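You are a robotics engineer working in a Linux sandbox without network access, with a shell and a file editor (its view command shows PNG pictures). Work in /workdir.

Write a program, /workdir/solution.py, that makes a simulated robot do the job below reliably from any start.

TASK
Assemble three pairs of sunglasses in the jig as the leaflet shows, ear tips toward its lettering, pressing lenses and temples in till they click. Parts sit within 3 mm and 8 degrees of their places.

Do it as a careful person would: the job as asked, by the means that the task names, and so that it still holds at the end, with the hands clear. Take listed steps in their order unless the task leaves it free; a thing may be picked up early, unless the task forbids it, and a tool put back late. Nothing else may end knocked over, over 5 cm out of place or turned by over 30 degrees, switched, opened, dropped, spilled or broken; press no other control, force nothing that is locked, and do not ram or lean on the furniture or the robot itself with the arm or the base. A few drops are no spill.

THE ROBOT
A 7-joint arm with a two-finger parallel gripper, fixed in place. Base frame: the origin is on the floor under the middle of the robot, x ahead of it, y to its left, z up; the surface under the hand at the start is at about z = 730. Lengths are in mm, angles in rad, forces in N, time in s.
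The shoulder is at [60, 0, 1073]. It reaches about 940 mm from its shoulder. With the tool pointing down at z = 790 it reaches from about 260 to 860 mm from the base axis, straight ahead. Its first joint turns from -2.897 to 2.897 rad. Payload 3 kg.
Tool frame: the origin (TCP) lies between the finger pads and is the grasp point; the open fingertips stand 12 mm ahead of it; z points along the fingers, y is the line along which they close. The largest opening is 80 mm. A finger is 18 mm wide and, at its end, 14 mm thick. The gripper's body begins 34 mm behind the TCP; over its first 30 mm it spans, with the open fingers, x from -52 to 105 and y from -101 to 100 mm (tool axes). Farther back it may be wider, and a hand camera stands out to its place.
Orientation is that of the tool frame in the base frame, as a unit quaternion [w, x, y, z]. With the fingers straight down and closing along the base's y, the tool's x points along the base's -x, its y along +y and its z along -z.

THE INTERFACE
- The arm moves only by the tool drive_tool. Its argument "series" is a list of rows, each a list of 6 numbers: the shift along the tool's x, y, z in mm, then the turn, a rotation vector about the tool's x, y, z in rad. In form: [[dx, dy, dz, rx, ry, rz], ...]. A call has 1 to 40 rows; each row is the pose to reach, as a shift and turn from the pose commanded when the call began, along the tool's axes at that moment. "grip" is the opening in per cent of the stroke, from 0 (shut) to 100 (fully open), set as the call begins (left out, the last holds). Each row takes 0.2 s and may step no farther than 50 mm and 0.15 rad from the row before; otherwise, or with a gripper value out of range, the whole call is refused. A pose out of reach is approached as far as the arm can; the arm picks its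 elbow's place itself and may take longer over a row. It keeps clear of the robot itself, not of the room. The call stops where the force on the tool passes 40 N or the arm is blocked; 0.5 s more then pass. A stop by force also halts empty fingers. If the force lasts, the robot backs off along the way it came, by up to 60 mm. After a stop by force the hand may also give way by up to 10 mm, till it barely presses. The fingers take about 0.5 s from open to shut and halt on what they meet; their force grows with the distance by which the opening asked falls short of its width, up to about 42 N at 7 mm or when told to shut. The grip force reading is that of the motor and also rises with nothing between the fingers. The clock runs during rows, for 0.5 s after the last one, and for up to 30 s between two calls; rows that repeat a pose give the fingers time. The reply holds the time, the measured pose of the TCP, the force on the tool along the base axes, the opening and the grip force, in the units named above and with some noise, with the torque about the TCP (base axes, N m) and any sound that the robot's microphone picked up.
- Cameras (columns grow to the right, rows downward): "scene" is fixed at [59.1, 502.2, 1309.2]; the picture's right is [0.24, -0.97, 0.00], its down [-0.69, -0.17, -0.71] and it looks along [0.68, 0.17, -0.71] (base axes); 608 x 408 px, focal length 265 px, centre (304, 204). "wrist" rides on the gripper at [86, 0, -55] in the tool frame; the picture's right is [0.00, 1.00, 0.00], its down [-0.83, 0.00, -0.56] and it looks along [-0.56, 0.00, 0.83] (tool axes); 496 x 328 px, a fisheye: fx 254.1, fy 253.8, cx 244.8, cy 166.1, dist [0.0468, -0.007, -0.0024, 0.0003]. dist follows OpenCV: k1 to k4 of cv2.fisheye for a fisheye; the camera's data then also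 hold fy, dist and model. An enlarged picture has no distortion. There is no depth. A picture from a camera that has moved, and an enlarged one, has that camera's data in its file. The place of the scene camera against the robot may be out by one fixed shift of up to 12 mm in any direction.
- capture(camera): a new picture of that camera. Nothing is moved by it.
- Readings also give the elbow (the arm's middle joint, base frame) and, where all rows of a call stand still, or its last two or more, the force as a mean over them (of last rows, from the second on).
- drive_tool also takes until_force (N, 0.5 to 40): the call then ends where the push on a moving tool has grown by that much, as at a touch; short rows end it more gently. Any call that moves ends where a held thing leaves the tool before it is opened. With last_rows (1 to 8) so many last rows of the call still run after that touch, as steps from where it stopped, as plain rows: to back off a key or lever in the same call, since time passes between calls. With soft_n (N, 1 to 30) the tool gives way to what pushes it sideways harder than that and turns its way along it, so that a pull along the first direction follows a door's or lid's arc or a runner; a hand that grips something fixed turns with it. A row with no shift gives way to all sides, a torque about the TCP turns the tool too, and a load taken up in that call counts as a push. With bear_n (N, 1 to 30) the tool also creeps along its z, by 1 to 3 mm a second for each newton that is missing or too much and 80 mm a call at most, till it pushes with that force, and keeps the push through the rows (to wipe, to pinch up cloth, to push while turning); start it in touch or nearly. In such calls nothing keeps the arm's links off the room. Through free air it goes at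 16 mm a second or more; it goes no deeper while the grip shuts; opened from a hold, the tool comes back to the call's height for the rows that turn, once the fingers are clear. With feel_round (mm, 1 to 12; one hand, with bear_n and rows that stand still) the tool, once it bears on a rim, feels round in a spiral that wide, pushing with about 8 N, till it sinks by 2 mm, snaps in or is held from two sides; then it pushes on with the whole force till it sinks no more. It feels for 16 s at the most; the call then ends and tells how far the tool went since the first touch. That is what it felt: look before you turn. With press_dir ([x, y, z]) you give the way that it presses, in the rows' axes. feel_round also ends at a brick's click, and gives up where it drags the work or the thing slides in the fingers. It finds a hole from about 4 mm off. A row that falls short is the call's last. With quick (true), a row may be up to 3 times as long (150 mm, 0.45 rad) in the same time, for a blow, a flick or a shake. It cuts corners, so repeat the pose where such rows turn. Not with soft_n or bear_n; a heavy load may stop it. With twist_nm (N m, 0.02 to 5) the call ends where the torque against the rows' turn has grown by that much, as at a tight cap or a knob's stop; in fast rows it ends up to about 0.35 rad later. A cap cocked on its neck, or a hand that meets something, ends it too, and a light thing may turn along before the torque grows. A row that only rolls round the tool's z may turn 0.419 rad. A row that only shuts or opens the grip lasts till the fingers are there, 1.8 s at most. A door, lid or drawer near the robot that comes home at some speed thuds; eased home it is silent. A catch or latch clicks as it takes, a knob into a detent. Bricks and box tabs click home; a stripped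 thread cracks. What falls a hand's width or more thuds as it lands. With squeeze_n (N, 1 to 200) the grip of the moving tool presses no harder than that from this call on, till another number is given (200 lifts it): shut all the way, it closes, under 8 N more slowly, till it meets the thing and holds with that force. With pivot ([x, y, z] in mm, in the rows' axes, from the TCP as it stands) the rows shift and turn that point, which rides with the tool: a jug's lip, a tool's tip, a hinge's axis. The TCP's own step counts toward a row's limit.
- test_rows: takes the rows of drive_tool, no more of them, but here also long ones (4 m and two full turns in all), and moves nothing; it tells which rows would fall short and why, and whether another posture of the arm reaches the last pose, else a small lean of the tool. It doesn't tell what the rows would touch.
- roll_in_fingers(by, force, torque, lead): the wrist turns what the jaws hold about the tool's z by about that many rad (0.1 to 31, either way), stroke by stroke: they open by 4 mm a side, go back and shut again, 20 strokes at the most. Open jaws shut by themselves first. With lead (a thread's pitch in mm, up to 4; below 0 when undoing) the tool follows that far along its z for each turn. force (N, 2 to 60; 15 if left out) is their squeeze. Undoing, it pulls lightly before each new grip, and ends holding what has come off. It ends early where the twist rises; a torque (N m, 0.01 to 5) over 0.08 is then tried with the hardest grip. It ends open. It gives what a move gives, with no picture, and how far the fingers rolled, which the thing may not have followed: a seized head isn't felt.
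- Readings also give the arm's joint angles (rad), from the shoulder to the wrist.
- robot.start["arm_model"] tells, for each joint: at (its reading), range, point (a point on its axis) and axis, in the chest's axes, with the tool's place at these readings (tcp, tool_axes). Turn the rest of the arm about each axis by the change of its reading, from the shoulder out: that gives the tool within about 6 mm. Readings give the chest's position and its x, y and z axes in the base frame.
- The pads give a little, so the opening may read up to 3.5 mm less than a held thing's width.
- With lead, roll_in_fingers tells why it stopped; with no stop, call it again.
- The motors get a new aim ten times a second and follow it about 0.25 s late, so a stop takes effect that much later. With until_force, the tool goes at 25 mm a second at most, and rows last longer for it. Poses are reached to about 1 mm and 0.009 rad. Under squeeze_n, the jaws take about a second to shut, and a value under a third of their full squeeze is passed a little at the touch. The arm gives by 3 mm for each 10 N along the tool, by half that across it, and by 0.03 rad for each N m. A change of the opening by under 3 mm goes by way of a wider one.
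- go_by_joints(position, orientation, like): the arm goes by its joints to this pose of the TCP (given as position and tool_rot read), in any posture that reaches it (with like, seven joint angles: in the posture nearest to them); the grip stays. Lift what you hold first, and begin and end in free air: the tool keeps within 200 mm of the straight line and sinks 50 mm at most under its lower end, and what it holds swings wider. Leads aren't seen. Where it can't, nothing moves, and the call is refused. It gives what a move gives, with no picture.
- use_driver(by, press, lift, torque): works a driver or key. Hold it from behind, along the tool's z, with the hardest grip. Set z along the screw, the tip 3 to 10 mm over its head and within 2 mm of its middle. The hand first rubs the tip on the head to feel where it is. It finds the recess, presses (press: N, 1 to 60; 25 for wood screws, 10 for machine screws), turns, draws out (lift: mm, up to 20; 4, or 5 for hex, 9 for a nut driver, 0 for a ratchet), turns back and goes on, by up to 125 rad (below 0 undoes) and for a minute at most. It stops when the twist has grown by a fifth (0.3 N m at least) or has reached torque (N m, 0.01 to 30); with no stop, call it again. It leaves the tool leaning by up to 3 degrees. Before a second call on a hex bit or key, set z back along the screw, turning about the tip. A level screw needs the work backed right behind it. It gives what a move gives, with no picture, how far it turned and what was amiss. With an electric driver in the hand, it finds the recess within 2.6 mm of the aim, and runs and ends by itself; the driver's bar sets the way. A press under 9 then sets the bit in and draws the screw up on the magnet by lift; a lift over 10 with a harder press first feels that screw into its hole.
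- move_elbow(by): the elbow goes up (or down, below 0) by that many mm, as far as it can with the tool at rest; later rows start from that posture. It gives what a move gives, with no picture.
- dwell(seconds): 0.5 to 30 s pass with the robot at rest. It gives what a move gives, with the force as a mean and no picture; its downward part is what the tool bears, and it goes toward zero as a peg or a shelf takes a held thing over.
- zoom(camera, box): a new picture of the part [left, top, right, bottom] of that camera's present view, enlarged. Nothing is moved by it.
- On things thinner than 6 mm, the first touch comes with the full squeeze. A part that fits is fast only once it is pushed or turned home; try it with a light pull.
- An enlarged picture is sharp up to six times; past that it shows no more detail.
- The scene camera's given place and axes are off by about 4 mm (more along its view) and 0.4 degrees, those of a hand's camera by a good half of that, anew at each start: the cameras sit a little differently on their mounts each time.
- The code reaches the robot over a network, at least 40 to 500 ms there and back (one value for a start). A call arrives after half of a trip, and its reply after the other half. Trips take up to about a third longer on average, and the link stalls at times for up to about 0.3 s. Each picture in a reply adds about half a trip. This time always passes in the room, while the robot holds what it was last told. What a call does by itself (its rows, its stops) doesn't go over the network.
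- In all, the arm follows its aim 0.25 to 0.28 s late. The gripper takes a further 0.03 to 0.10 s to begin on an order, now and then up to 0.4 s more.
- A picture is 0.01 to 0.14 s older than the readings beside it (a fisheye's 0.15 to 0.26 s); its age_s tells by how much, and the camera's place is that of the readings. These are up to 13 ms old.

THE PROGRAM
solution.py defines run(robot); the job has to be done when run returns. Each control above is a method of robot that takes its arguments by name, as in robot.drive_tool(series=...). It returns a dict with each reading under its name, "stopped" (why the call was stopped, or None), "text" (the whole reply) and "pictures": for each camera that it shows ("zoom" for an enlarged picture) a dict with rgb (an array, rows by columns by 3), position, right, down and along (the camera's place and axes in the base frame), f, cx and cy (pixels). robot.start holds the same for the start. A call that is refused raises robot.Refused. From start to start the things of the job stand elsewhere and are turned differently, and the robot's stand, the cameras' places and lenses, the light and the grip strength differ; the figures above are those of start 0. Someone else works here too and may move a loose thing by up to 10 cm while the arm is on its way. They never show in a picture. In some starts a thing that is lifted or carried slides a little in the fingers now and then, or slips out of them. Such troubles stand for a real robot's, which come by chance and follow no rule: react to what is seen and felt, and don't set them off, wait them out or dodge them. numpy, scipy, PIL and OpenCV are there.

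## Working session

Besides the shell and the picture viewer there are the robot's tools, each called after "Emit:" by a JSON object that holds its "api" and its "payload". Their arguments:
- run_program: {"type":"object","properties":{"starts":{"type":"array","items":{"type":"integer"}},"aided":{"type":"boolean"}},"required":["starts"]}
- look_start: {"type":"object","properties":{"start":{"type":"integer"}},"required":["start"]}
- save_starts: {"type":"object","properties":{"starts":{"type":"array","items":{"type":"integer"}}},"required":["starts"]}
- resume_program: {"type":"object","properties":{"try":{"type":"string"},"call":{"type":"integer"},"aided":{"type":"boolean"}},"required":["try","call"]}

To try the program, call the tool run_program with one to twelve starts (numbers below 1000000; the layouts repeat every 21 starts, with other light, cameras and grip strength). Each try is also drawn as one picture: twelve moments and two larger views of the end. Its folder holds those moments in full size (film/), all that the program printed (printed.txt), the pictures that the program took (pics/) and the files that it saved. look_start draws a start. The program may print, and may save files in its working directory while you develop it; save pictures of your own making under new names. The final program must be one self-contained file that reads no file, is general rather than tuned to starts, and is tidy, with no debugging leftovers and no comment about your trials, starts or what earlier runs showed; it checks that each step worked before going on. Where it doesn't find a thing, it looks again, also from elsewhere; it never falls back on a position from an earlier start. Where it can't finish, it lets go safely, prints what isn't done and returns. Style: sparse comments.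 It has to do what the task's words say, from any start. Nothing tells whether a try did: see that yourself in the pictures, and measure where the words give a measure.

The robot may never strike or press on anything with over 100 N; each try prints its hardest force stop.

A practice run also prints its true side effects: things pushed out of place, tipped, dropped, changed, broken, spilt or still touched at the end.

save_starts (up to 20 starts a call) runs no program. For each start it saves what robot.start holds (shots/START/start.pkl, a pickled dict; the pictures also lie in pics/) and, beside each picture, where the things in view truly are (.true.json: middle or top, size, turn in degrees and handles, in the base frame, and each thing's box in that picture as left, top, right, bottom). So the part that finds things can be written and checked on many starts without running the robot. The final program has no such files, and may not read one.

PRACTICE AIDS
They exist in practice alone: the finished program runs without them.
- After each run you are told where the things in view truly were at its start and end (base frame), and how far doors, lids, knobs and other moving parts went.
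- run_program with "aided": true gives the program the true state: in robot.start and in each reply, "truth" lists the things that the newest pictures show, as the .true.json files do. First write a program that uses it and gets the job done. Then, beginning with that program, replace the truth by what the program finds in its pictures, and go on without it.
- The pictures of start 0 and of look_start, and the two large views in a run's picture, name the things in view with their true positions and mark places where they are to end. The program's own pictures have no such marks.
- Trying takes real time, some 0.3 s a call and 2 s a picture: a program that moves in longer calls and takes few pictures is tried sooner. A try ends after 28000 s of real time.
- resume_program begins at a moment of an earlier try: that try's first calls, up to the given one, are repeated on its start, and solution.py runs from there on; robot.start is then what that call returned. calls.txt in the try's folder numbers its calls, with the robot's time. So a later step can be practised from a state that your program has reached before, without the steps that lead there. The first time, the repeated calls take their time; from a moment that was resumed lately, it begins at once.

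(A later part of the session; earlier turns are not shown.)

Emit:
{"api": "run_program", "payload": {"starts": [67,68,69,70,71,72,73,74,75,76,77,83]}}

```text
start 67: the program ran to its end; ended at 1471 s after 901 calls; force stops 0; side effects: none; picture: runs/033_start67/film.png
truly, at the start (base frame, mm): black frame front middle [440.0, 355.0, 736.0], turned 115.0 degrees; red frame front middle [753.0, -50.0, 750.0], turned 179.0 degrees; blue frame front middle [728.0, 238.0, 750.0], turned 113.0 degrees; square sun lens middle [571.0, 331.0, 754.0], turned -91.0 degrees; square sun lens middle [567.0, 91.0, 754.0], turned -91.0 degrees; round sun lens middle [572.0, 411.0, 754.0], turned -91.0 degrees; round sun lens middle [569.0, 171.0, 754.0], turned -91.0 degrees; oval sun lens middle [570.0, 251.0, 754.0], turned -91.0 degrees; oval sun lens middle [566.0, 11.0, 754.0], turned -91.0 degrees; black temple middle [823.0, 255.0, 804.0], turned -90.0 degrees; black temple middle [823.0, 75.0, 804.0], turned -90.0 degrees; red temple middle [823.0, 375.0, 804.0], turned -90.0 degrees; red temple middle [823.0, 135.0, 804.0], turned -90.0 degrees; blue temple middle [823.0, 315.0, 804.0], turned -90.0 degrees; blue temple middle [823.0, 195.0, 804.0], turned -90.0 degrees; green bottle middle [580.0, -120.0, 768.0], turned -95.0 degrees
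truly, at the end (base frame, mm): black frame front middle [660.0, 405.0, 748.0], turned -90.0 degrees; red frame front middle [660.0, 225.0, 748.0], turned -90.0 degrees; blue frame front middle [660.0, 45.0, 748.0], turned -90.0 degrees; square sun lens middle [660.0, 439.0, 746.0], turned -90.0 degrees; square sun lens middle [660.0, 370.0, 746.0], turned -89.0 degrees; round sun lens middle [660.0, 260.0, 746.0], turned -88.0 degrees; round sun lens middle [660.0, 191.0, 746.0], turned -94.0 degrees; oval sun lens middle [660.0, 79.0, 746.0], turned -90.0 degrees; oval sun lens middle [660.0, 10.0, 746.0], turned -90.0 degrees; black temple middle [658.0, 473.0, 817.0], turned -90.0 degrees; black temple middle [658.0, 336.0, 817.0], turned -90.0 degrees; red temple middle [658.0, 157.0, 817.0], turned -89.0 degrees; red temple middle [658.0, 294.0, 817.0], turned -90.0 degrees; blue temple middle [658.0, 113.0, 817.0], turned -91.0 degrees; blue temple middle [658.0, -24.0, 817.0], turned -90.0 degrees; pink bottle middle [620.0, -180.0, 768.0], turned -81.0 degrees
black frame front: stopped in row 2: the held thing left the tool
green lens: stopped in row 11: the held thing left the tool
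green lens: it did not click
All three pairs are assembled.

start 68: the program ran to its end; ended at 818 s after 673 calls; force stops 0; side effects: none; picture: runs/033_start68/film.png
truly, at the start (base frame, mm): black frame front middle [725.0, 178.0, 745.0], turned 96.0 degrees; red frame front middle [787.0, -82.0, 749.0], turned 5.0 degrees; blue frame front middle [756.0, 344.0, 750.0], turned -88.0 degrees; square sun lens middle [524.0, 265.0, 754.0], turned -96.0 degrees; square sun lens middle [501.0, 27.0, 754.0], turned -96.0 degrees; round sun lens middle [532.0, 345.0, 754.0], turned -96.0 degrees; round sun lens middle [509.0, 106.0, 754.0], turned -96.0 degrees; oval sun lens middle [517.0, 186.0, 754.0], turned -96.0 degrees; oval sun lens middle [493.0, -53.0, 754.0], turned -96.0 degrees; black temple middle [823.0, 205.0, 804.0], turned -90.0 degrees; black temple middle [823.0, 25.0, 804.0], turned -90.0 degrees; red temple middle [823.0, 325.0, 804.0], turned -90.0 degrees; red temple middle [823.0, 85.0, 804.0], turned -90.0 degrees; blue temple middle [823.0, 265.0, 804.0], turned -90.0 degrees; blue temple middle [823.0, 145.0, 804.0], turned -90.0 degrees; green bottle middle [580.0, -170.0, 768.0], turned -95.0 degrees
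truly, at the end (base frame, mm): black frame front middle [660.0, 355.0, 748.0], turned -90.0 degrees; red frame front middle [660.0, 175.0, 748.0], turned -90.0 degrees; blue frame front middle [660.0, -5.0, 748.0], turned -90.0 degrees; square sun lens middle [660.0, 390.0, 746.0], turned -90.0 degrees; square sun lens middle [660.0, 321.0, 746.0], turned -90.0 degrees; round sun lens middle [660.0, 210.0, 746.0], turned -94.0 degrees; round sun lens middle [660.0, 141.0, 746.0], turned -93.0 degrees; oval sun lens middle [660.0, 30.0, 746.0], turned -90.0 degrees; oval sun lens middle [660.0, -39.0, 746.0], turned -90.0 degrees; black temple middle [658.0, 424.0, 817.0], turned -90.0 degrees; black temple middle [658.0, 287.0, 817.0], turned -90.0 degrees; red temple middle [658.0, 244.0, 817.0], turned -91.0 degrees; red temple middle [658.0, 107.0, 817.0], turned -90.0 degrees; blue temple middle [659.0, 64.0, 817.0], turned -90.0 degrees; blue temple middle [658.0, -73.0, 817.0], turned -90.0 degrees; pink bottle middle [620.0, -230.0, 768.0], turned -81.0 degrees
All three pairs are assembled.

start 69: the program ran to its end; ended at 1150 s after 806 calls; force stops 0; side effects: none; picture: runs/033_start69/film.png
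truly, at the start (base frame, mm): black frame front middle [695.0, 170.0, 750.0], turned -37.0 degrees; red frame front middle [726.0, 2.0, 750.0], turned -104.0 degrees; blue frame front middle [694.0, 360.0, 750.0], turned -7.0 degrees; square sun lens middle [554.0, 431.0, 754.0], turned -97.0 degrees; square sun lens middle [524.0, 193.0, 754.0], turned -97.0 degrees; round sun lens middle [564.0, 511.0, 754.0], turned -97.0 degrees; round sun lens middle [534.0, 273.0, 754.0], turned -97.0 degrees; oval sun lens middle [544.0, 352.0, 754.0], turned -97.0 degrees; oval sun lens middle [514.0, 114.0, 754.0], turned -97.0 degrees; black temple middle [813.0, 229.0, 804.0], turned -87.0 degrees; black temple middle [823.0, 50.0, 804.0], turned -87.0 degrees; red temple middle [806.0, 349.0, 804.0], turned -87.0 degrees; red temple middle [820.0, 110.0, 804.0], turned -87.0 degrees; blue temple middle [809.0, 289.0, 804.0], turned -87.0 degrees; blue temple middle [816.0, 169.0, 804.0], turned -87.0 degrees; green bottle middle [580.0, -120.0, 768.0], turned -95.0 degrees
truly, at the end (base frame, mm): black frame front middle [660.0, 406.0, 748.0], turned -90.0 degrees; red frame front middle [660.0, 226.0, 748.0], turned -90.0 degrees; blue frame front middle [660.0, 46.0, 748.0], turned -90.0 degrees; round sun lens middle [660.0, 260.0, 746.0], turned -101.0 degrees; round sun lens middle [659.0, 191.0, 746.0], turned -87.0 degrees; oval sun lens middle [660.0, 80.0, 746.0], turned -91.0 degrees; oval sun lens middle [660.0, 11.0, 746.0], turned 90.0 degrees; black temple middle [658.0, 474.0, 817.0], turned -90.0 degrees; black temple middle [658.0, 337.0, 817.0], turned -90.0 degrees; red temple middle [658.0, 294.0, 817.0], turned -91.0 degrees; red temple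 middle [658.0, 157.0, 817.0], turned -90.0 degrees; blue temple middle [658.0, 114.0, 817.0], turned -91.0 degrees; blue temple middle [658.0, -23.0, 817.0], turned -90.0 degrees; pink bottle middle [620.0, -180.0, 768.0], turned -81.0 degrees; green cap middle [570.0, -270.0, 742.0], turned 90.0 degrees; blue bottle middle [710.0, -180.0, 768.0], turned -102.0 degrees
blue frame front: stopped in row 8: the held thing left the tool
All three pairs are assembled.

start 70: the program ran to its end; ended at 897 s after 671 calls; force stops 0; side effects: none; picture: runs/033_start70/film.png
truly, at the start (base frame, mm): black frame front middle [748.0, 79.0, 750.0], turned -103.0 degrees; red frame front middle [661.0, -145.0, 748.0], turned -121.0 degrees; blue frame front middle [743.0, 287.0, 748.0], turned -111.0 degrees; square sun lens middle [513.0, 209.0, 754.0], turned -87.0 degrees; square sun lens middle [528.0, -31.0, 754.0], turned -87.0 degrees; round sun lens middle [509.0, 289.0, 754.0], turned -87.0 degrees; round sun lens middle [523.0, 49.0, 754.0], turned -87.0 degrees; oval sun lens middle [518.0, 129.0, 754.0], turned -87.0 degrees; oval sun lens middle [533.0, -110.0, 754.0], turned -87.0 degrees; black temple middle [826.0, 52.0, 804.0], turned -89.0 degrees; black temple middle [829.0, -128.0, 804.0], turned -89.0 degrees; red temple middle [824.0, 172.0, 804.0], turned -89.0 degrees; red temple middle [828.0, -68.0, 804.0], turned -89.0 degrees; blue temple middle [825.0, 112.0, 804.0], turned -89.0 degrees; blue temple middle [827.0, -8.0, 804.0], turned -89.0 degrees; green bottle middle [580.0, -320.0, 768.0], turned -95.0 degrees
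truly, at the end (base frame, mm): black frame front middle [660.0, 205.0, 748.0], turned -90.0 degrees; red frame front middle [660.0, 25.0, 748.0], turned -90.0 degrees; blue frame front middle [660.0, -155.0, 748.0], turned -90.0 degrees; square sun lens middle [660.0, 240.0, 746.0], turned -90.0 degrees; square sun lens middle [660.0, 171.0, 746.0], turned -90.0 degrees; round sun lens middle [660.0, 60.0, 746.0], turned -86.0 degrees; round sun lens middle [660.0, -9.0, 746.0], turned -87.0 degrees; oval sun lens middle [660.0, -121.0, 746.0], turned -90.0 degrees; oval sun lens middle [660.0, -190.0, 746.0], turned -90.0 degrees; black temple middle [658.0, 274.0, 817.0], turned -91.0 degrees; black temple middle [658.0, 137.0, 817.0], turned -90.0 degrees; red temple middle [658.0, 94.0, 817.0], turned -90.0 degrees; red temple middle [659.0, -43.0, 817.0], turned -90.0 degrees; blue temple middle [659.0, -87.0, 817.0], turned -90.0 degrees; blue temple middle [658.0, -224.0, 817.0], turned -90.0 degrees; purple bottle middle [680.0, -315.0, 768.0], turned -74.0 degrees
All three pairs are assembled.

start 71: the program ran to its end; ended at 930 s after 770 calls; force stops 0; side effects: none; picture: runs/033_start71/film.png
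truly, at the start (base frame, mm): black frame front middle [713.0, 192.0, 750.0], turned 106.0 degrees; red frame front middle [799.0, 11.0, 745.0], turned 13.0 degrees; blue frame front middle [716.0, 494.0, 751.0], turned 79.0 degrees; square sun lens middle [500.0, 405.0, 754.0], turned -80.0 degrees; square sun lens middle [542.0, 169.0, 754.0], turned -80.0 degrees; round sun lens middle [486.0, 484.0, 754.0], turned -80.0 degrees; round sun lens middle [528.0, 248.0, 754.0], turned -80.0 degrees; oval sun lens middle [514.0, 326.0, 754.0], turned -80.0 degrees; oval sun lens middle [556.0, 90.0, 754.0], turned -80.0 degrees; black temple middle [811.0, 321.0, 804.0], turned -91.0 degrees; black temple middle [808.0, 141.0, 804.0], turned -91.0 degrees; red temple middle [812.0, 441.0, 804.0], turned -91.0 degrees; red temple middle [809.0, 201.0, 804.0], turned -91.0 degrees; blue temple middle [811.0, 381.0, 804.0], turned -91.0 degrees; blue temple middle [810.0, 261.0, 804.0], turned -91.0 degrees; green bottle middle [580.0, -70.0, 768.0], turned -95.0 degrees
truly, at the end (base frame, mm): black frame front middle [660.0, 455.0, 748.0], turned -90.0 degrees; red frame front middle [660.0, 275.0, 748.0], turned -90.0 degrees; blue frame front middle [660.0, 95.0, 748.0], turned -90.0 degrees; square sun lens middle [660.0, 490.0, 746.0], turned -90.0 degrees; square sun lens middle [660.0, 421.0, 746.0], turned -90.0 degrees; round sun lens middle [660.0, 309.0, 746.0], turned -79.0 degrees; round sun lens middle [660.0, 240.0, 746.0], turned -34.0 degrees; oval sun lens middle [660.0, 130.0, 746.0], turned -90.0 degrees; oval sun lens middle [660.0, 61.0, 746.0], turned -90.0 degrees; black temple middle [658.0, 524.0, 817.0], turned -90.0 degrees; black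 temple middle [658.0, 387.0, 817.0], turned -90.0 degrees; red temple middle [659.0, 206.0, 817.0], turned -89.0 degrees; red temple middle [658.0, 343.0, 817.0], turned -90.0 degrees; blue temple middle [658.0, 164.0, 817.0], turned -90.0 degrees; blue temple middle [658.0, 27.0, 817.0], turned -90.0 degrees; purple cap middle [570.0, -275.0, 742.0], turned 90.0 degrees
grey lens: stopped in row 5: the held thing left the tool
All three pairs are assembled.

start 72: the program ran to its end; ended at 966 s after 741 calls; force stops 0; side effects: none; picture: runs/033_start72/film.png
truly, at the start (base frame, mm): black frame front middle [639.0, 57.0, 748.0], turned -107.0 degrees; red frame front middle [783.0, -167.0, 746.0], turned -60.0 degrees; blue frame front middle [657.0, 395.0, 748.0], turned -64.0 degrees; square sun lens middle [520.0, 278.0, 754.0], turned -93.0 degrees; square sun lens middle [507.0, 39.0, 754.0], turned -93.0 degrees; round sun lens middle [525.0, 358.0, 754.0], turned -93.0 degrees; round sun lens middle [511.0, 119.0, 754.0], turned -93.0 degrees; oval sun lens middle [516.0, 199.0, 754.0], turned -93.0 degrees; oval sun lens middle [502.0, -41.0, 754.0], turned -93.0 degrees; black temple middle [823.0, 155.0, 804.0], turned -90.0 degrees; black temple middle [823.0, -25.0, 804.0], turned -90.0 degrees; red temple middle [823.0, 275.0, 804.0], turned -90.0 degrees; red temple middle [823.0, 35.0, 804.0], turned -90.0 degrees; blue temple middle [823.0, 215.0, 804.0], turned -90.0 degrees; blue temple middle [823.0, 95.0, 804.0], turned -90.0 degrees; green bottle middle [580.0, -220.0, 768.0], turned -95.0 degrees
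truly, at the end (base frame, mm): black frame front middle [659.0, 306.0, 748.0], turned -90.0 degrees; red frame front middle [659.0, 125.0, 748.0], turned -90.0 degrees; blue frame front middle [660.0, -55.0, 748.0], turned -90.0 degrees; square sun lens middle [659.0, 340.0, 746.0], turned -90.0 degrees; square sun lens middle [659.0, 271.0, 746.0], turned -90.0 degrees; round sun lens middle [659.0, 159.0, 746.0], turned -93.0 degrees; round sun lens middle [659.0, 90.0, 746.0], turned -93.0 degrees; oval sun lens middle [660.0, -21.0, 746.0], turned -90.0 degrees; oval sun lens middle [660.0, -90.0, 746.0], turned -90.0 degrees; black temple middle [658.0, 374.0, 817.0], turned -91.0 degrees; black temple middle [658.0, 237.0, 817.0], turned -90.0 degrees; red temple middle [658.0, 193.0, 817.0], turned -90.0 degrees; red temple middle [658.0, 56.0, 817.0], turned -90.0 degrees; blue temple middle [658.0, 13.0, 817.0], turned -90.0 degrees; blue temple middle [658.0, -124.0, 817.0], turned -90.0 degrees; pink bottle middle [620.0, -280.0, 768.0], turned -81.0 degrees
All three pairs are assembled.

start 73: the program ran to its end; ended at 745 s after 657 calls; force stops 0; side effects: none; picture: runs/033_start73/film.png
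truly, at the start (base frame, mm): black frame front middle [701.0, 220.0, 750.0], turned -167.0 degrees; red frame front middle [744.0, 17.0, 750.0], turned -106.0 degrees; blue frame front middle [652.0, 374.0, 748.0], turned -68.0 degrees; square sun lens middle [551.0, 434.0, 754.0], turned -89.0 degrees; square sun lens middle [555.0, 194.0, 754.0], turned -89.0 degrees; round sun lens middle [549.0, 514.0, 754.0], turned -89.0 degrees; round sun lens middle [554.0, 274.0, 754.0], turned -89.0 degrees; oval sun lens middle [552.0, 354.0, 754.0], turned -89.0 degrees; oval sun lens middle [557.0, 114.0, 754.0], turned -89.0 degrees; black temple middle [823.0, 255.0, 804.0], turned -90.0 degrees; black temple middle [823.0, 75.0, 804.0], turned -90.0 degrees; red temple middle [823.0, 375.0, 804.0], turned -90.0 degrees; red temple middle [823.0, 135.0, 804.0], turned -90.0 degrees; blue temple middle [823.0, 315.0, 804.0], turned -90.0 degrees; blue temple middle [823.0, 195.0, 804.0], turned -90.0 degrees; forked post middle [312.0, 692.0, 804.0], turned -90.0 degrees
truly, at the end (base frame, mm): black frame front middle [660.0, 405.0, 748.0], turned -90.0 degrees; red frame front middle [660.0, 225.0, 748.0], turned -90.0 degrees; blue frame front middle [660.0, 45.0, 748.0], turned -90.0 degrees; square sun lens middle [660.0, 440.0, 746.0], turned -90.0 degrees; square sun lens middle [660.0, 371.0, 746.0], turned -90.0 degrees; round sun lens middle [660.0, 259.0, 746.0], turned -88.0 degrees; round sun lens middle [660.0, 190.0, 746.0], turned -88.0 degrees; oval sun lens middle [660.0, 80.0, 746.0], turned -90.0 degrees; oval sun lens middle [660.0, 11.0, 746.0], turned -90.0 degrees; black temple middle [658.0, 474.0, 817.0], turned -90.0 degrees;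 black temple middle [658.0, 337.0, 817.0], turned -90.0 degrees; red temple middle [658.0, 293.0, 817.0], turned -90.0 degrees; red temple middle [658.0, 156.0, 817.0], turned -90.0 degrees; blue temple middle [658.0, 114.0, 817.0], turned -90.0 degrees; blue temple middle [658.0, -23.0, 817.0], turned -90.0 degrees; pink bottle middle [620.0, -180.0, 768.0], turned -81.0 degrees
All three pairs are assembled.

start 74: the program ran to its end; ended at 893 s after 731 calls; force stops 0; side effects: none; picture: runs/033_start74/film.png
truly, at the start (base frame, mm): black frame front middle [644.0, 376.0, 748.0], turned 109.0 degrees; red frame front middle [760.0, -74.0, 749.0], turned 103.0 degrees; blue frame front middle [752.0, 306.0, 750.0], turned 93.0 degrees; square sun lens middle [529.0, 313.0, 754.0], turned -87.0 degrees; square sun lens middle [540.0, 74.0, 754.0], turned -87.0 degrees; round sun lens middle [525.0, 393.0, 754.0], turned -87.0 degrees; round sun lens middle [537.0, 153.0, 754.0], turned -87.0 degrees; oval sun lens middle [533.0, 233.0, 754.0], turned -87.0 degrees; oval sun lens middle [544.0, -6.0, 754.0], turned -87.0 degrees; black temple middle [828.0, 212.0, 804.0], turned -90.0 degrees; black temple middle [830.0, 32.0, 804.0], turned -90.0 degrees; red temple middle [827.0, 332.0, 804.0], turned -90.0 degrees; red temple middle [829.0, 92.0, 804.0], turned -90.0 degrees; blue temple middle [828.0, 272.0, 804.0], turned -90.0 degrees; blue temple middle [829.0, 152.0, 804.0], turned -90.0 degrees; lens board middle [535.0, 193.0, 741.0], turned -87.0 degrees
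truly, at the end (base frame, mm): black frame front middle [660.0, 355.0, 748.0], turned -90.0 degrees; red frame front middle [660.0, 175.0, 748.0], turned -90.0 degrees; blue frame front middle [660.0, -5.0, 748.0], turned -90.0 degrees; square sun lens middle [660.0, 389.0, 746.0], turned -90.0 degrees; square sun lens middle [660.0, 320.0, 746.0], turned -90.0 degrees; round sun lens middle [660.0, 210.0, 746.0], turned -86.0 degrees; round sun lens middle [660.0, 141.0, 746.0], turned -86.0 degrees; oval sun lens middle [660.0, 30.0, 746.0], turned -91.0 degrees; oval sun lens middle [660.0, -39.0, 746.0], turned -90.0 degrees; black temple middle [658.0, 424.0, 817.0], turned -90.0 degrees; black temple middle [658.0, 286.0, 817.0], turned -90.0 degrees; red temple middle [658.0, 244.0, 817.0], turned -90.0 degrees; red temple middle [658.0, 107.0, 817.0], turned -90.0 degrees; blue temple middle [659.0, 64.0, 817.0], turned -91.0 degrees; blue temple middle [658.0, -73.0, 817.0], turned -90.0 degrees; pink bottle middle [620.0, -230.0, 768.0], turned -81.0 degrees
blue frame front: stopped in row 19: the held thing left the tool
All three pairs are assembled.

start 75: the program ran to its end; ended at 1252 s after 822 calls; force stops 0; side effects: none; picture: runs/033_start75/film.png
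truly, at the start (base frame, mm): black frame front middle [457.0, 101.0, 736.0], turned -106.0 degrees; red frame front middle [681.0, -68.0, 750.0], turned 160.0 degrees; blue frame front middle [712.0, 149.0, 750.0], turned 105.0 degrees; square sun lens middle [554.0, 266.0, 754.0], turned -90.0 degrees; square sun lens middle [554.0, 26.0, 754.0], turned -90.0 degrees; round sun lens middle [554.0, 346.0, 754.0], turned -90.0 degrees; round sun lens middle [554.0, 106.0, 754.0], turned -90.0 degrees; oval sun lens middle [554.0, 186.0, 754.0], turned -90.0 degrees; oval sun lens middle [554.0, -54.0, 754.0], turned -90.0 degrees; black temple middle [818.0, 90.0, 804.0], turned -87.0 degrees; black temple middle [827.0, -90.0, 804.0], turned -87.0 degrees; red temple middle [811.0, 210.0, 804.0], turned -87.0 degrees; red temple middle [824.0, -30.0, 804.0], turned -87.0 degrees; blue temple middle [814.0, 150.0, 804.0], turned -87.0 degrees; blue temple middle [821.0, 30.0, 804.0], turned -87.0 degrees; lens board middle [554.0, 146.0, 741.0], turned -90.0 degrees
truly, at the end (base frame, mm): black frame front middle [660.0, 305.0, 748.0], turned -90.0 degrees; red frame front middle [660.0, 125.0, 748.0], turned -90.0 degrees; blue frame front middle [660.0, -55.0, 748.0], turned -90.0 degrees; square sun lens middle [660.0, 340.0, 746.0], turned -90.0 degrees; square sun lens middle [660.0, 271.0, 746.0], turned -90.0 degrees; round sun lens middle [660.0, 160.0, 746.0], turned -87.0 degrees; round sun lens middle [660.0, 91.0, 746.0], turned -93.0 degrees; oval sun lens middle [660.0, -20.0, 746.0], turned -90.0 degrees; oval sun lens middle [660.0, -89.0, 746.0], turned -90.0 degrees; black temple middle [658.0, 374.0, 817.0], turned -90.0 degrees; black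 temple middle [658.0, 237.0, 817.0], turned -90.0 degrees; red temple middle [658.0, 194.0, 817.0], turned -90.0 degrees; red temple middle [658.0, 57.0, 817.0], turned -90.0 degrees; blue temple middle [658.0, 14.0, 817.0], turned -91.0 degrees; blue temple middle [658.0, -123.0, 817.0], turned -90.0 degrees; pink bottle middle [620.0, -280.0, 768.0], turned -81.0 degrees
black frame front: it is not where it was
All three pairs are assembled.

start 76: the program ran to its end; ended at 1218 s after 871 calls; force stops 0; side effects: none; picture: runs/033_start76/film.png
truly, at the start (base frame, mm): black frame front middle [755.0, 125.0, 750.0], turned -90.0 degrees; red frame front middle [707.0, -65.0, 750.0], turned 162.0 degrees; blue frame front middle [677.0, 297.0, 750.0], turned 7.0 degrees; square sun lens middle [541.0, 276.0, 754.0], turned -92.0 degrees; square sun lens middle [533.0, 36.0, 754.0], turned -92.0 degrees; round sun lens middle [544.0, 356.0, 754.0], turned -92.0 degrees; round sun lens middle [536.0, 116.0, 754.0], turned -92.0 degrees; oval sun lens middle [538.0, 196.0, 754.0], turned -92.0 degrees; oval sun lens middle [530.0, -44.0, 754.0], turned -92.0 degrees; black temple middle [819.0, 149.0, 804.0], turned -89.0 degrees; black temple middle [822.0, -31.0, 804.0], turned -89.0 degrees; red temple middle [817.0, 269.0, 804.0], turned -89.0 degrees; red temple middle [821.0, 29.0, 804.0], turned -89.0 degrees; blue temple middle [818.0, 209.0, 804.0], turned -89.0 degrees; blue temple middle [820.0, 89.0, 804.0], turned -89.0 degrees; green bottle middle [580.0, -220.0, 768.0], turned -95.0 degrees
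truly, at the end (base frame, mm): black frame front middle [659.0, 305.0, 748.0], turned -90.0 degrees; red frame front middle [660.0, 125.0, 748.0], turned -90.0 degrees; blue frame front middle [660.0, -55.0, 748.0], turned -90.0 degrees; square sun lens middle [659.0, 340.0, 746.0], turned -90.0 degrees; square sun lens middle [659.0, 271.0, 746.0], turned -90.0 degrees; round sun lens middle [660.0, 159.0, 746.0], turned -92.0 degrees; round sun lens middle [660.0, 90.0, 746.0], turned -93.0 degrees; oval sun lens middle [660.0, -20.0, 746.0], turned -90.0 degrees; oval sun lens middle [660.0, -89.0, 746.0], turned -90.0 degrees; black temple middle [658.0, 374.0, 817.0], turned -90.0 degrees; black temple middle [658.0, 237.0, 817.0], turned -90.0 degrees; red temple middle [658.0, 193.0, 817.0], turned -90.0 degrees; red temple middle [658.0, 56.0, 817.0], turned -90.0 degrees; blue temple middle [658.0, 14.0, 817.0], turned -91.0 degrees; blue temple middle [658.0, -123.0, 817.0], turned -90.0 degrees; pink bottle middle [620.0, -280.0, 768.0], turned -81.0 degrees
red frame front: stopped in row 2: the held thing left the tool
All three pairs are assembled.

start 77: the program ran to its end; ended at 855 s after 683 calls; force stops 0; side effects: none; picture: runs/033_start77/film.png
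truly, at the start (base frame, mm): black frame front middle [671.0, 108.0, 749.0], turned 171.0 degrees; red frame front middle [769.0, -138.0, 746.0], turned -175.0 degrees; blue frame front middle [675.0, 325.0, 748.0], turned 57.0 degrees; square sun lens middle [544.0, 225.0, 754.0], turned -90.0 degrees; square sun lens middle [543.0, -15.0, 754.0], turned -90.0 degrees; round sun lens middle [544.0, 305.0, 754.0], turned -90.0 degrees; round sun lens middle [543.0, 65.0, 754.0], turned -90.0 degrees; oval sun lens middle [543.0, 145.0, 754.0], turned -90.0 degrees; oval sun lens middle [543.0, -95.0, 754.0], turned -90.0 degrees; black temple middle [806.0, 122.0, 804.0], turned -90.0 degrees; black temple middle [805.0, -58.0, 804.0], turned -90.0 degrees; red temple middle [807.0, 242.0, 804.0], turned -90.0 degrees; red temple middle [805.0, 2.0, 804.0], turned -90.0 degrees; blue temple middle [806.0, 182.0, 804.0], turned -90.0 degrees; blue temple middle [806.0, 62.0, 804.0], turned -90.0 degrees; lens board middle [543.0, 105.0, 741.0], turned -90.0 degrees
truly, at the end (base frame, mm): black frame front middle [660.0, 305.0, 748.0], turned -90.0 degrees; red frame front middle [660.0, 125.0, 748.0], turned -90.0 degrees; blue frame front middle [660.0, -55.0, 748.0], turned -90.0 degrees; square sun lens middle [660.0, 340.0, 746.0], turned -90.0 degrees; square sun lens middle [660.0, 271.0, 746.0], turned -90.0 degrees; round sun lens middle [660.0, 160.0, 746.0], turned -93.0 degrees; round sun lens middle [660.0, 91.0, 746.0], turned -89.0 degrees; oval sun lens middle [660.0, -20.0, 746.0], turned -90.0 degrees; oval sun lens middle [660.0, -89.0, 746.0], turned -90.0 degrees; black temple middle [659.0, 374.0, 817.0], turned -90.0 degrees; black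 temple middle [658.0, 237.0, 817.0], turned -90.0 degrees; red temple middle [658.0, 194.0, 817.0], turned -90.0 degrees; red temple middle [658.0, 57.0, 817.0], turned -90.0 degrees; blue temple middle [659.0, 14.0, 817.0], turned -90.0 degrees; blue temple middle [658.0, -124.0, 817.0], turned -90.0 degrees; pink bottle middle [620.0, -280.0, 768.0], turned -81.0 degrees
All three pairs are assembled.

start 83: the program ran to its end; ended at 948 s after 700 calls; force stops 0; side effects: none; picture: runs/033_start83/film.png
truly, at the start (base frame, mm): black frame front middle [715.0, 157.0, 750.0], turned -47.0 degrees; red frame front middle [414.0, 41.0, 736.0], turned -77.0 degrees; blue frame front middle [697.0, 361.0, 748.0], turned -96.0 degrees; square sun lens middle [577.0, 285.0, 754.0], turned -90.0 degrees; square sun lens middle [577.0, 45.0, 754.0], turned -90.0 degrees; round sun lens middle [577.0, 365.0, 754.0], turned -90.0 degrees; round sun lens middle [577.0, 125.0, 754.0], turned -90.0 degrees; oval sun lens middle [577.0, 205.0, 754.0], turned -90.0 degrees; oval sun lens middle [577.0, -35.0, 754.0], turned -90.0 degrees; black temple middle [828.0, 149.0, 804.0], turned -90.0 degrees; black temple middle [827.0, -31.0, 804.0], turned -90.0 degrees; red temple middle [828.0, 269.0, 804.0], turned -90.0 degrees; red temple middle [827.0, 29.0, 804.0], turned -90.0 degrees; blue temple middle [828.0, 209.0, 804.0], turned -90.0 degrees; blue temple middle [827.0, 89.0, 804.0], turned -90.0 degrees; lens board middle [577.0, 165.0, 741.0], turned -90.0 degrees
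truly, at the end (base frame, mm): black frame front middle [660.0, 355.0, 748.0], turned -90.0 degrees; red frame front middle [660.0, 175.0, 748.0], turned -90.0 degrees; blue frame front middle [660.0, -5.0, 748.0], turned -90.0 degrees; square sun lens middle [660.0, 390.0, 746.0], turned -90.0 degrees; square sun lens middle [660.0, 321.0, 746.0], turned -90.0 degrees; round sun lens middle [660.0, 210.0, 746.0], turned -87.0 degrees; round sun lens middle [660.0, 141.0, 746.0], turned -93.0 degrees; oval sun lens middle [660.0, 30.0, 746.0], turned -90.0 degrees; oval sun lens middle [660.0, -39.0, 746.0], turned -90.0 degrees; black temple middle [658.0, 424.0, 817.0], turned -90.0 degrees; black temple middle [658.0, 287.0, 817.0], turned -90.0 degrees; red temple middle [658.0, 244.0, 817.0], turned -90.0 degrees; red temple middle [658.0, 107.0, 817.0], turned -90.0 degrees; blue temple middle [658.0, 64.0, 817.0], turned -91.0 degrees; blue temple middle [658.0, -73.0, 817.0], turned -90.0 degrees; pink bottle middle [620.0, -230.0, 768.0], turned -81.0 degrees
All three pairs are assembled.
```

```bash
cd /workdir && cmp solution.py /tmp/final_v7.py && echo same && wc -l solution.py && ls runs/033_start69 && cat runs/033_start69/printed.txt | tail -30 && python3 -c "
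from glob import glob
from PIL import Image
fs=sorted(glob('runs/033_start69/pics/*zoom.png'))[-22:]
print(fs)
ims=[Image.open(fs[i]).rotate(180) for i in (1,2)]
w=sum(i.width for i in ims);h=max(i.height for i in ims)
o=Image.new('RGB',(w,h));x=0
for i in ims:o.paste(i,(x,0));x+=i.width
o.save('view/a.png');print(o.size)
"
```

```text
same
1453 solution.py
calls.txt
film
film.png
pics
printed.txt
solution.py
blue frame front: stopped in row 8: the held thing left the tool
All three pairs are assembled.
['runs/033_start69/pics/799_zoom.png', 'runs/033_start69/pics/802_zoom.png', 'runs/033_start69/pics/805_zoom.png', 'runs/033_start69/pics/808_zoom.png', 'runs/033_start69/pics/811_zoom.png', 'runs/033_start69/pics/814_zoom.png', 'runs/033_start69/pics/817_zoom.png', 'runs/033_start69/pics/820_zoom.png', 'runs/033_start69/pics/823_zoom.png', 'runs/033_start69/pics/826_zoom.png', 'runs/033_start69/pics/829_zoom.png', 'runs/033_start69/pics/832_zoom.png', 'runs/033_start69/pics/835_zoom.png', 'runs/033_start69/pics/838_zoom.png', 'runs/033_start69/pics/842_zoom.png', 'runs/033_start69/pics/845_zoom.png', 'runs/033_start69/pics/848_zoom.png', 'runs/033_start69/pics/851_zoom.png', 'runs/033_start69/pics/854_zoom.png', 'runs/033_start69/pics/857_zoom.png', 'runs/033_start69/pics/860_zoom.png', 'runs/033_start69/pics/863_zoom.png']
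(992, 496)
```

View /workdir/view/a.png

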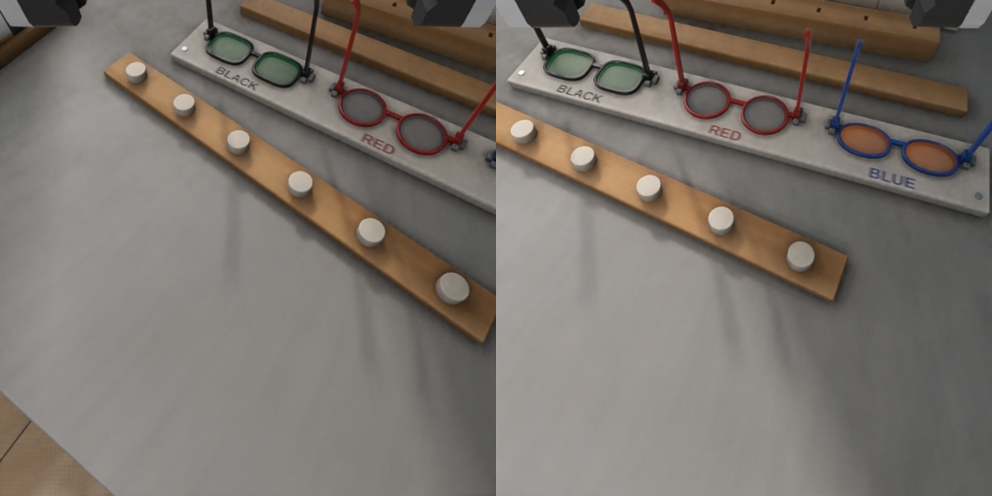

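View /workdir/runs/033_start69/film.png

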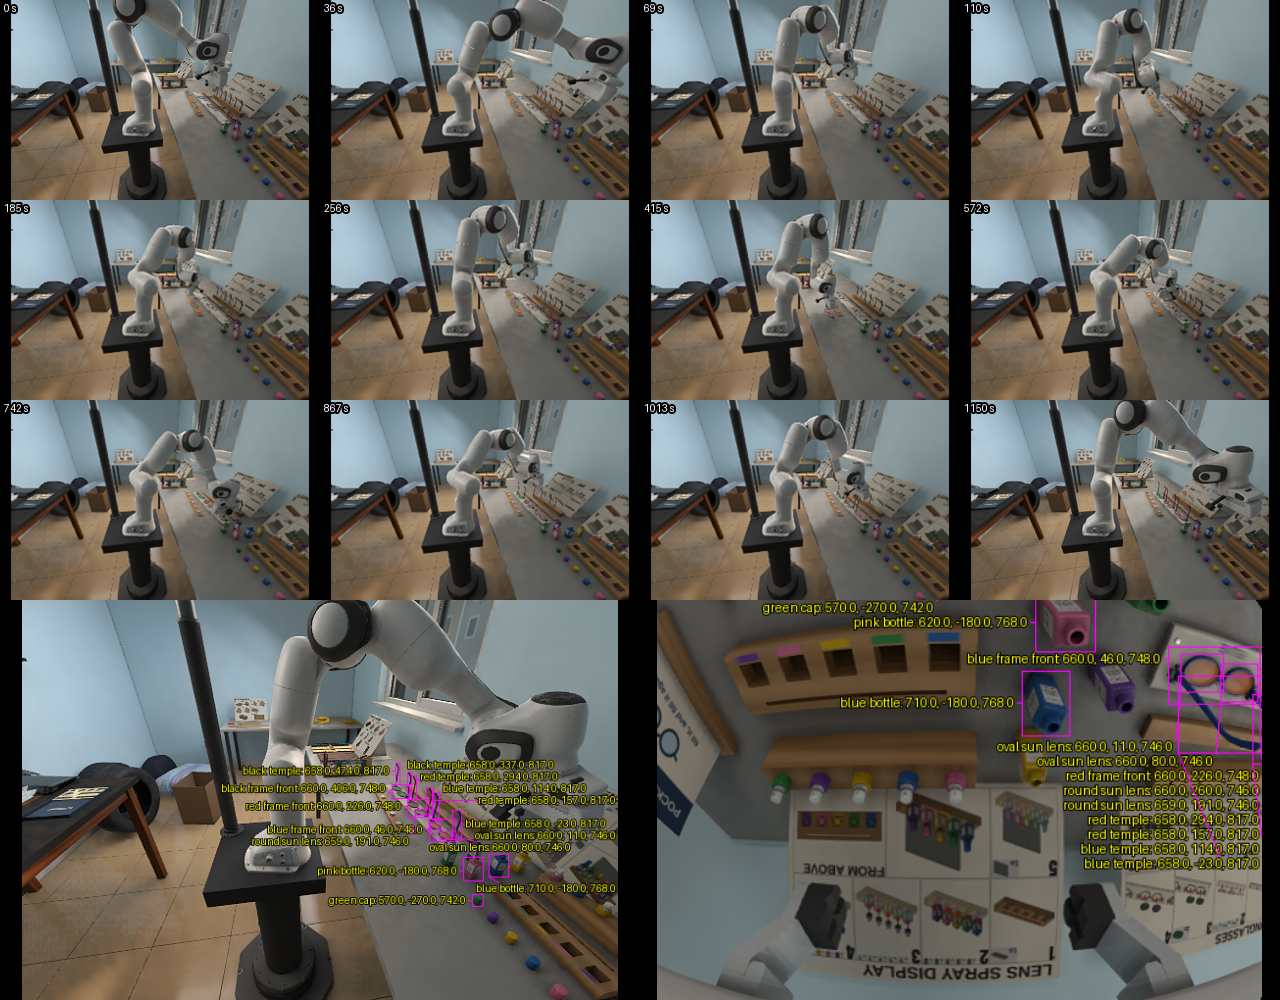

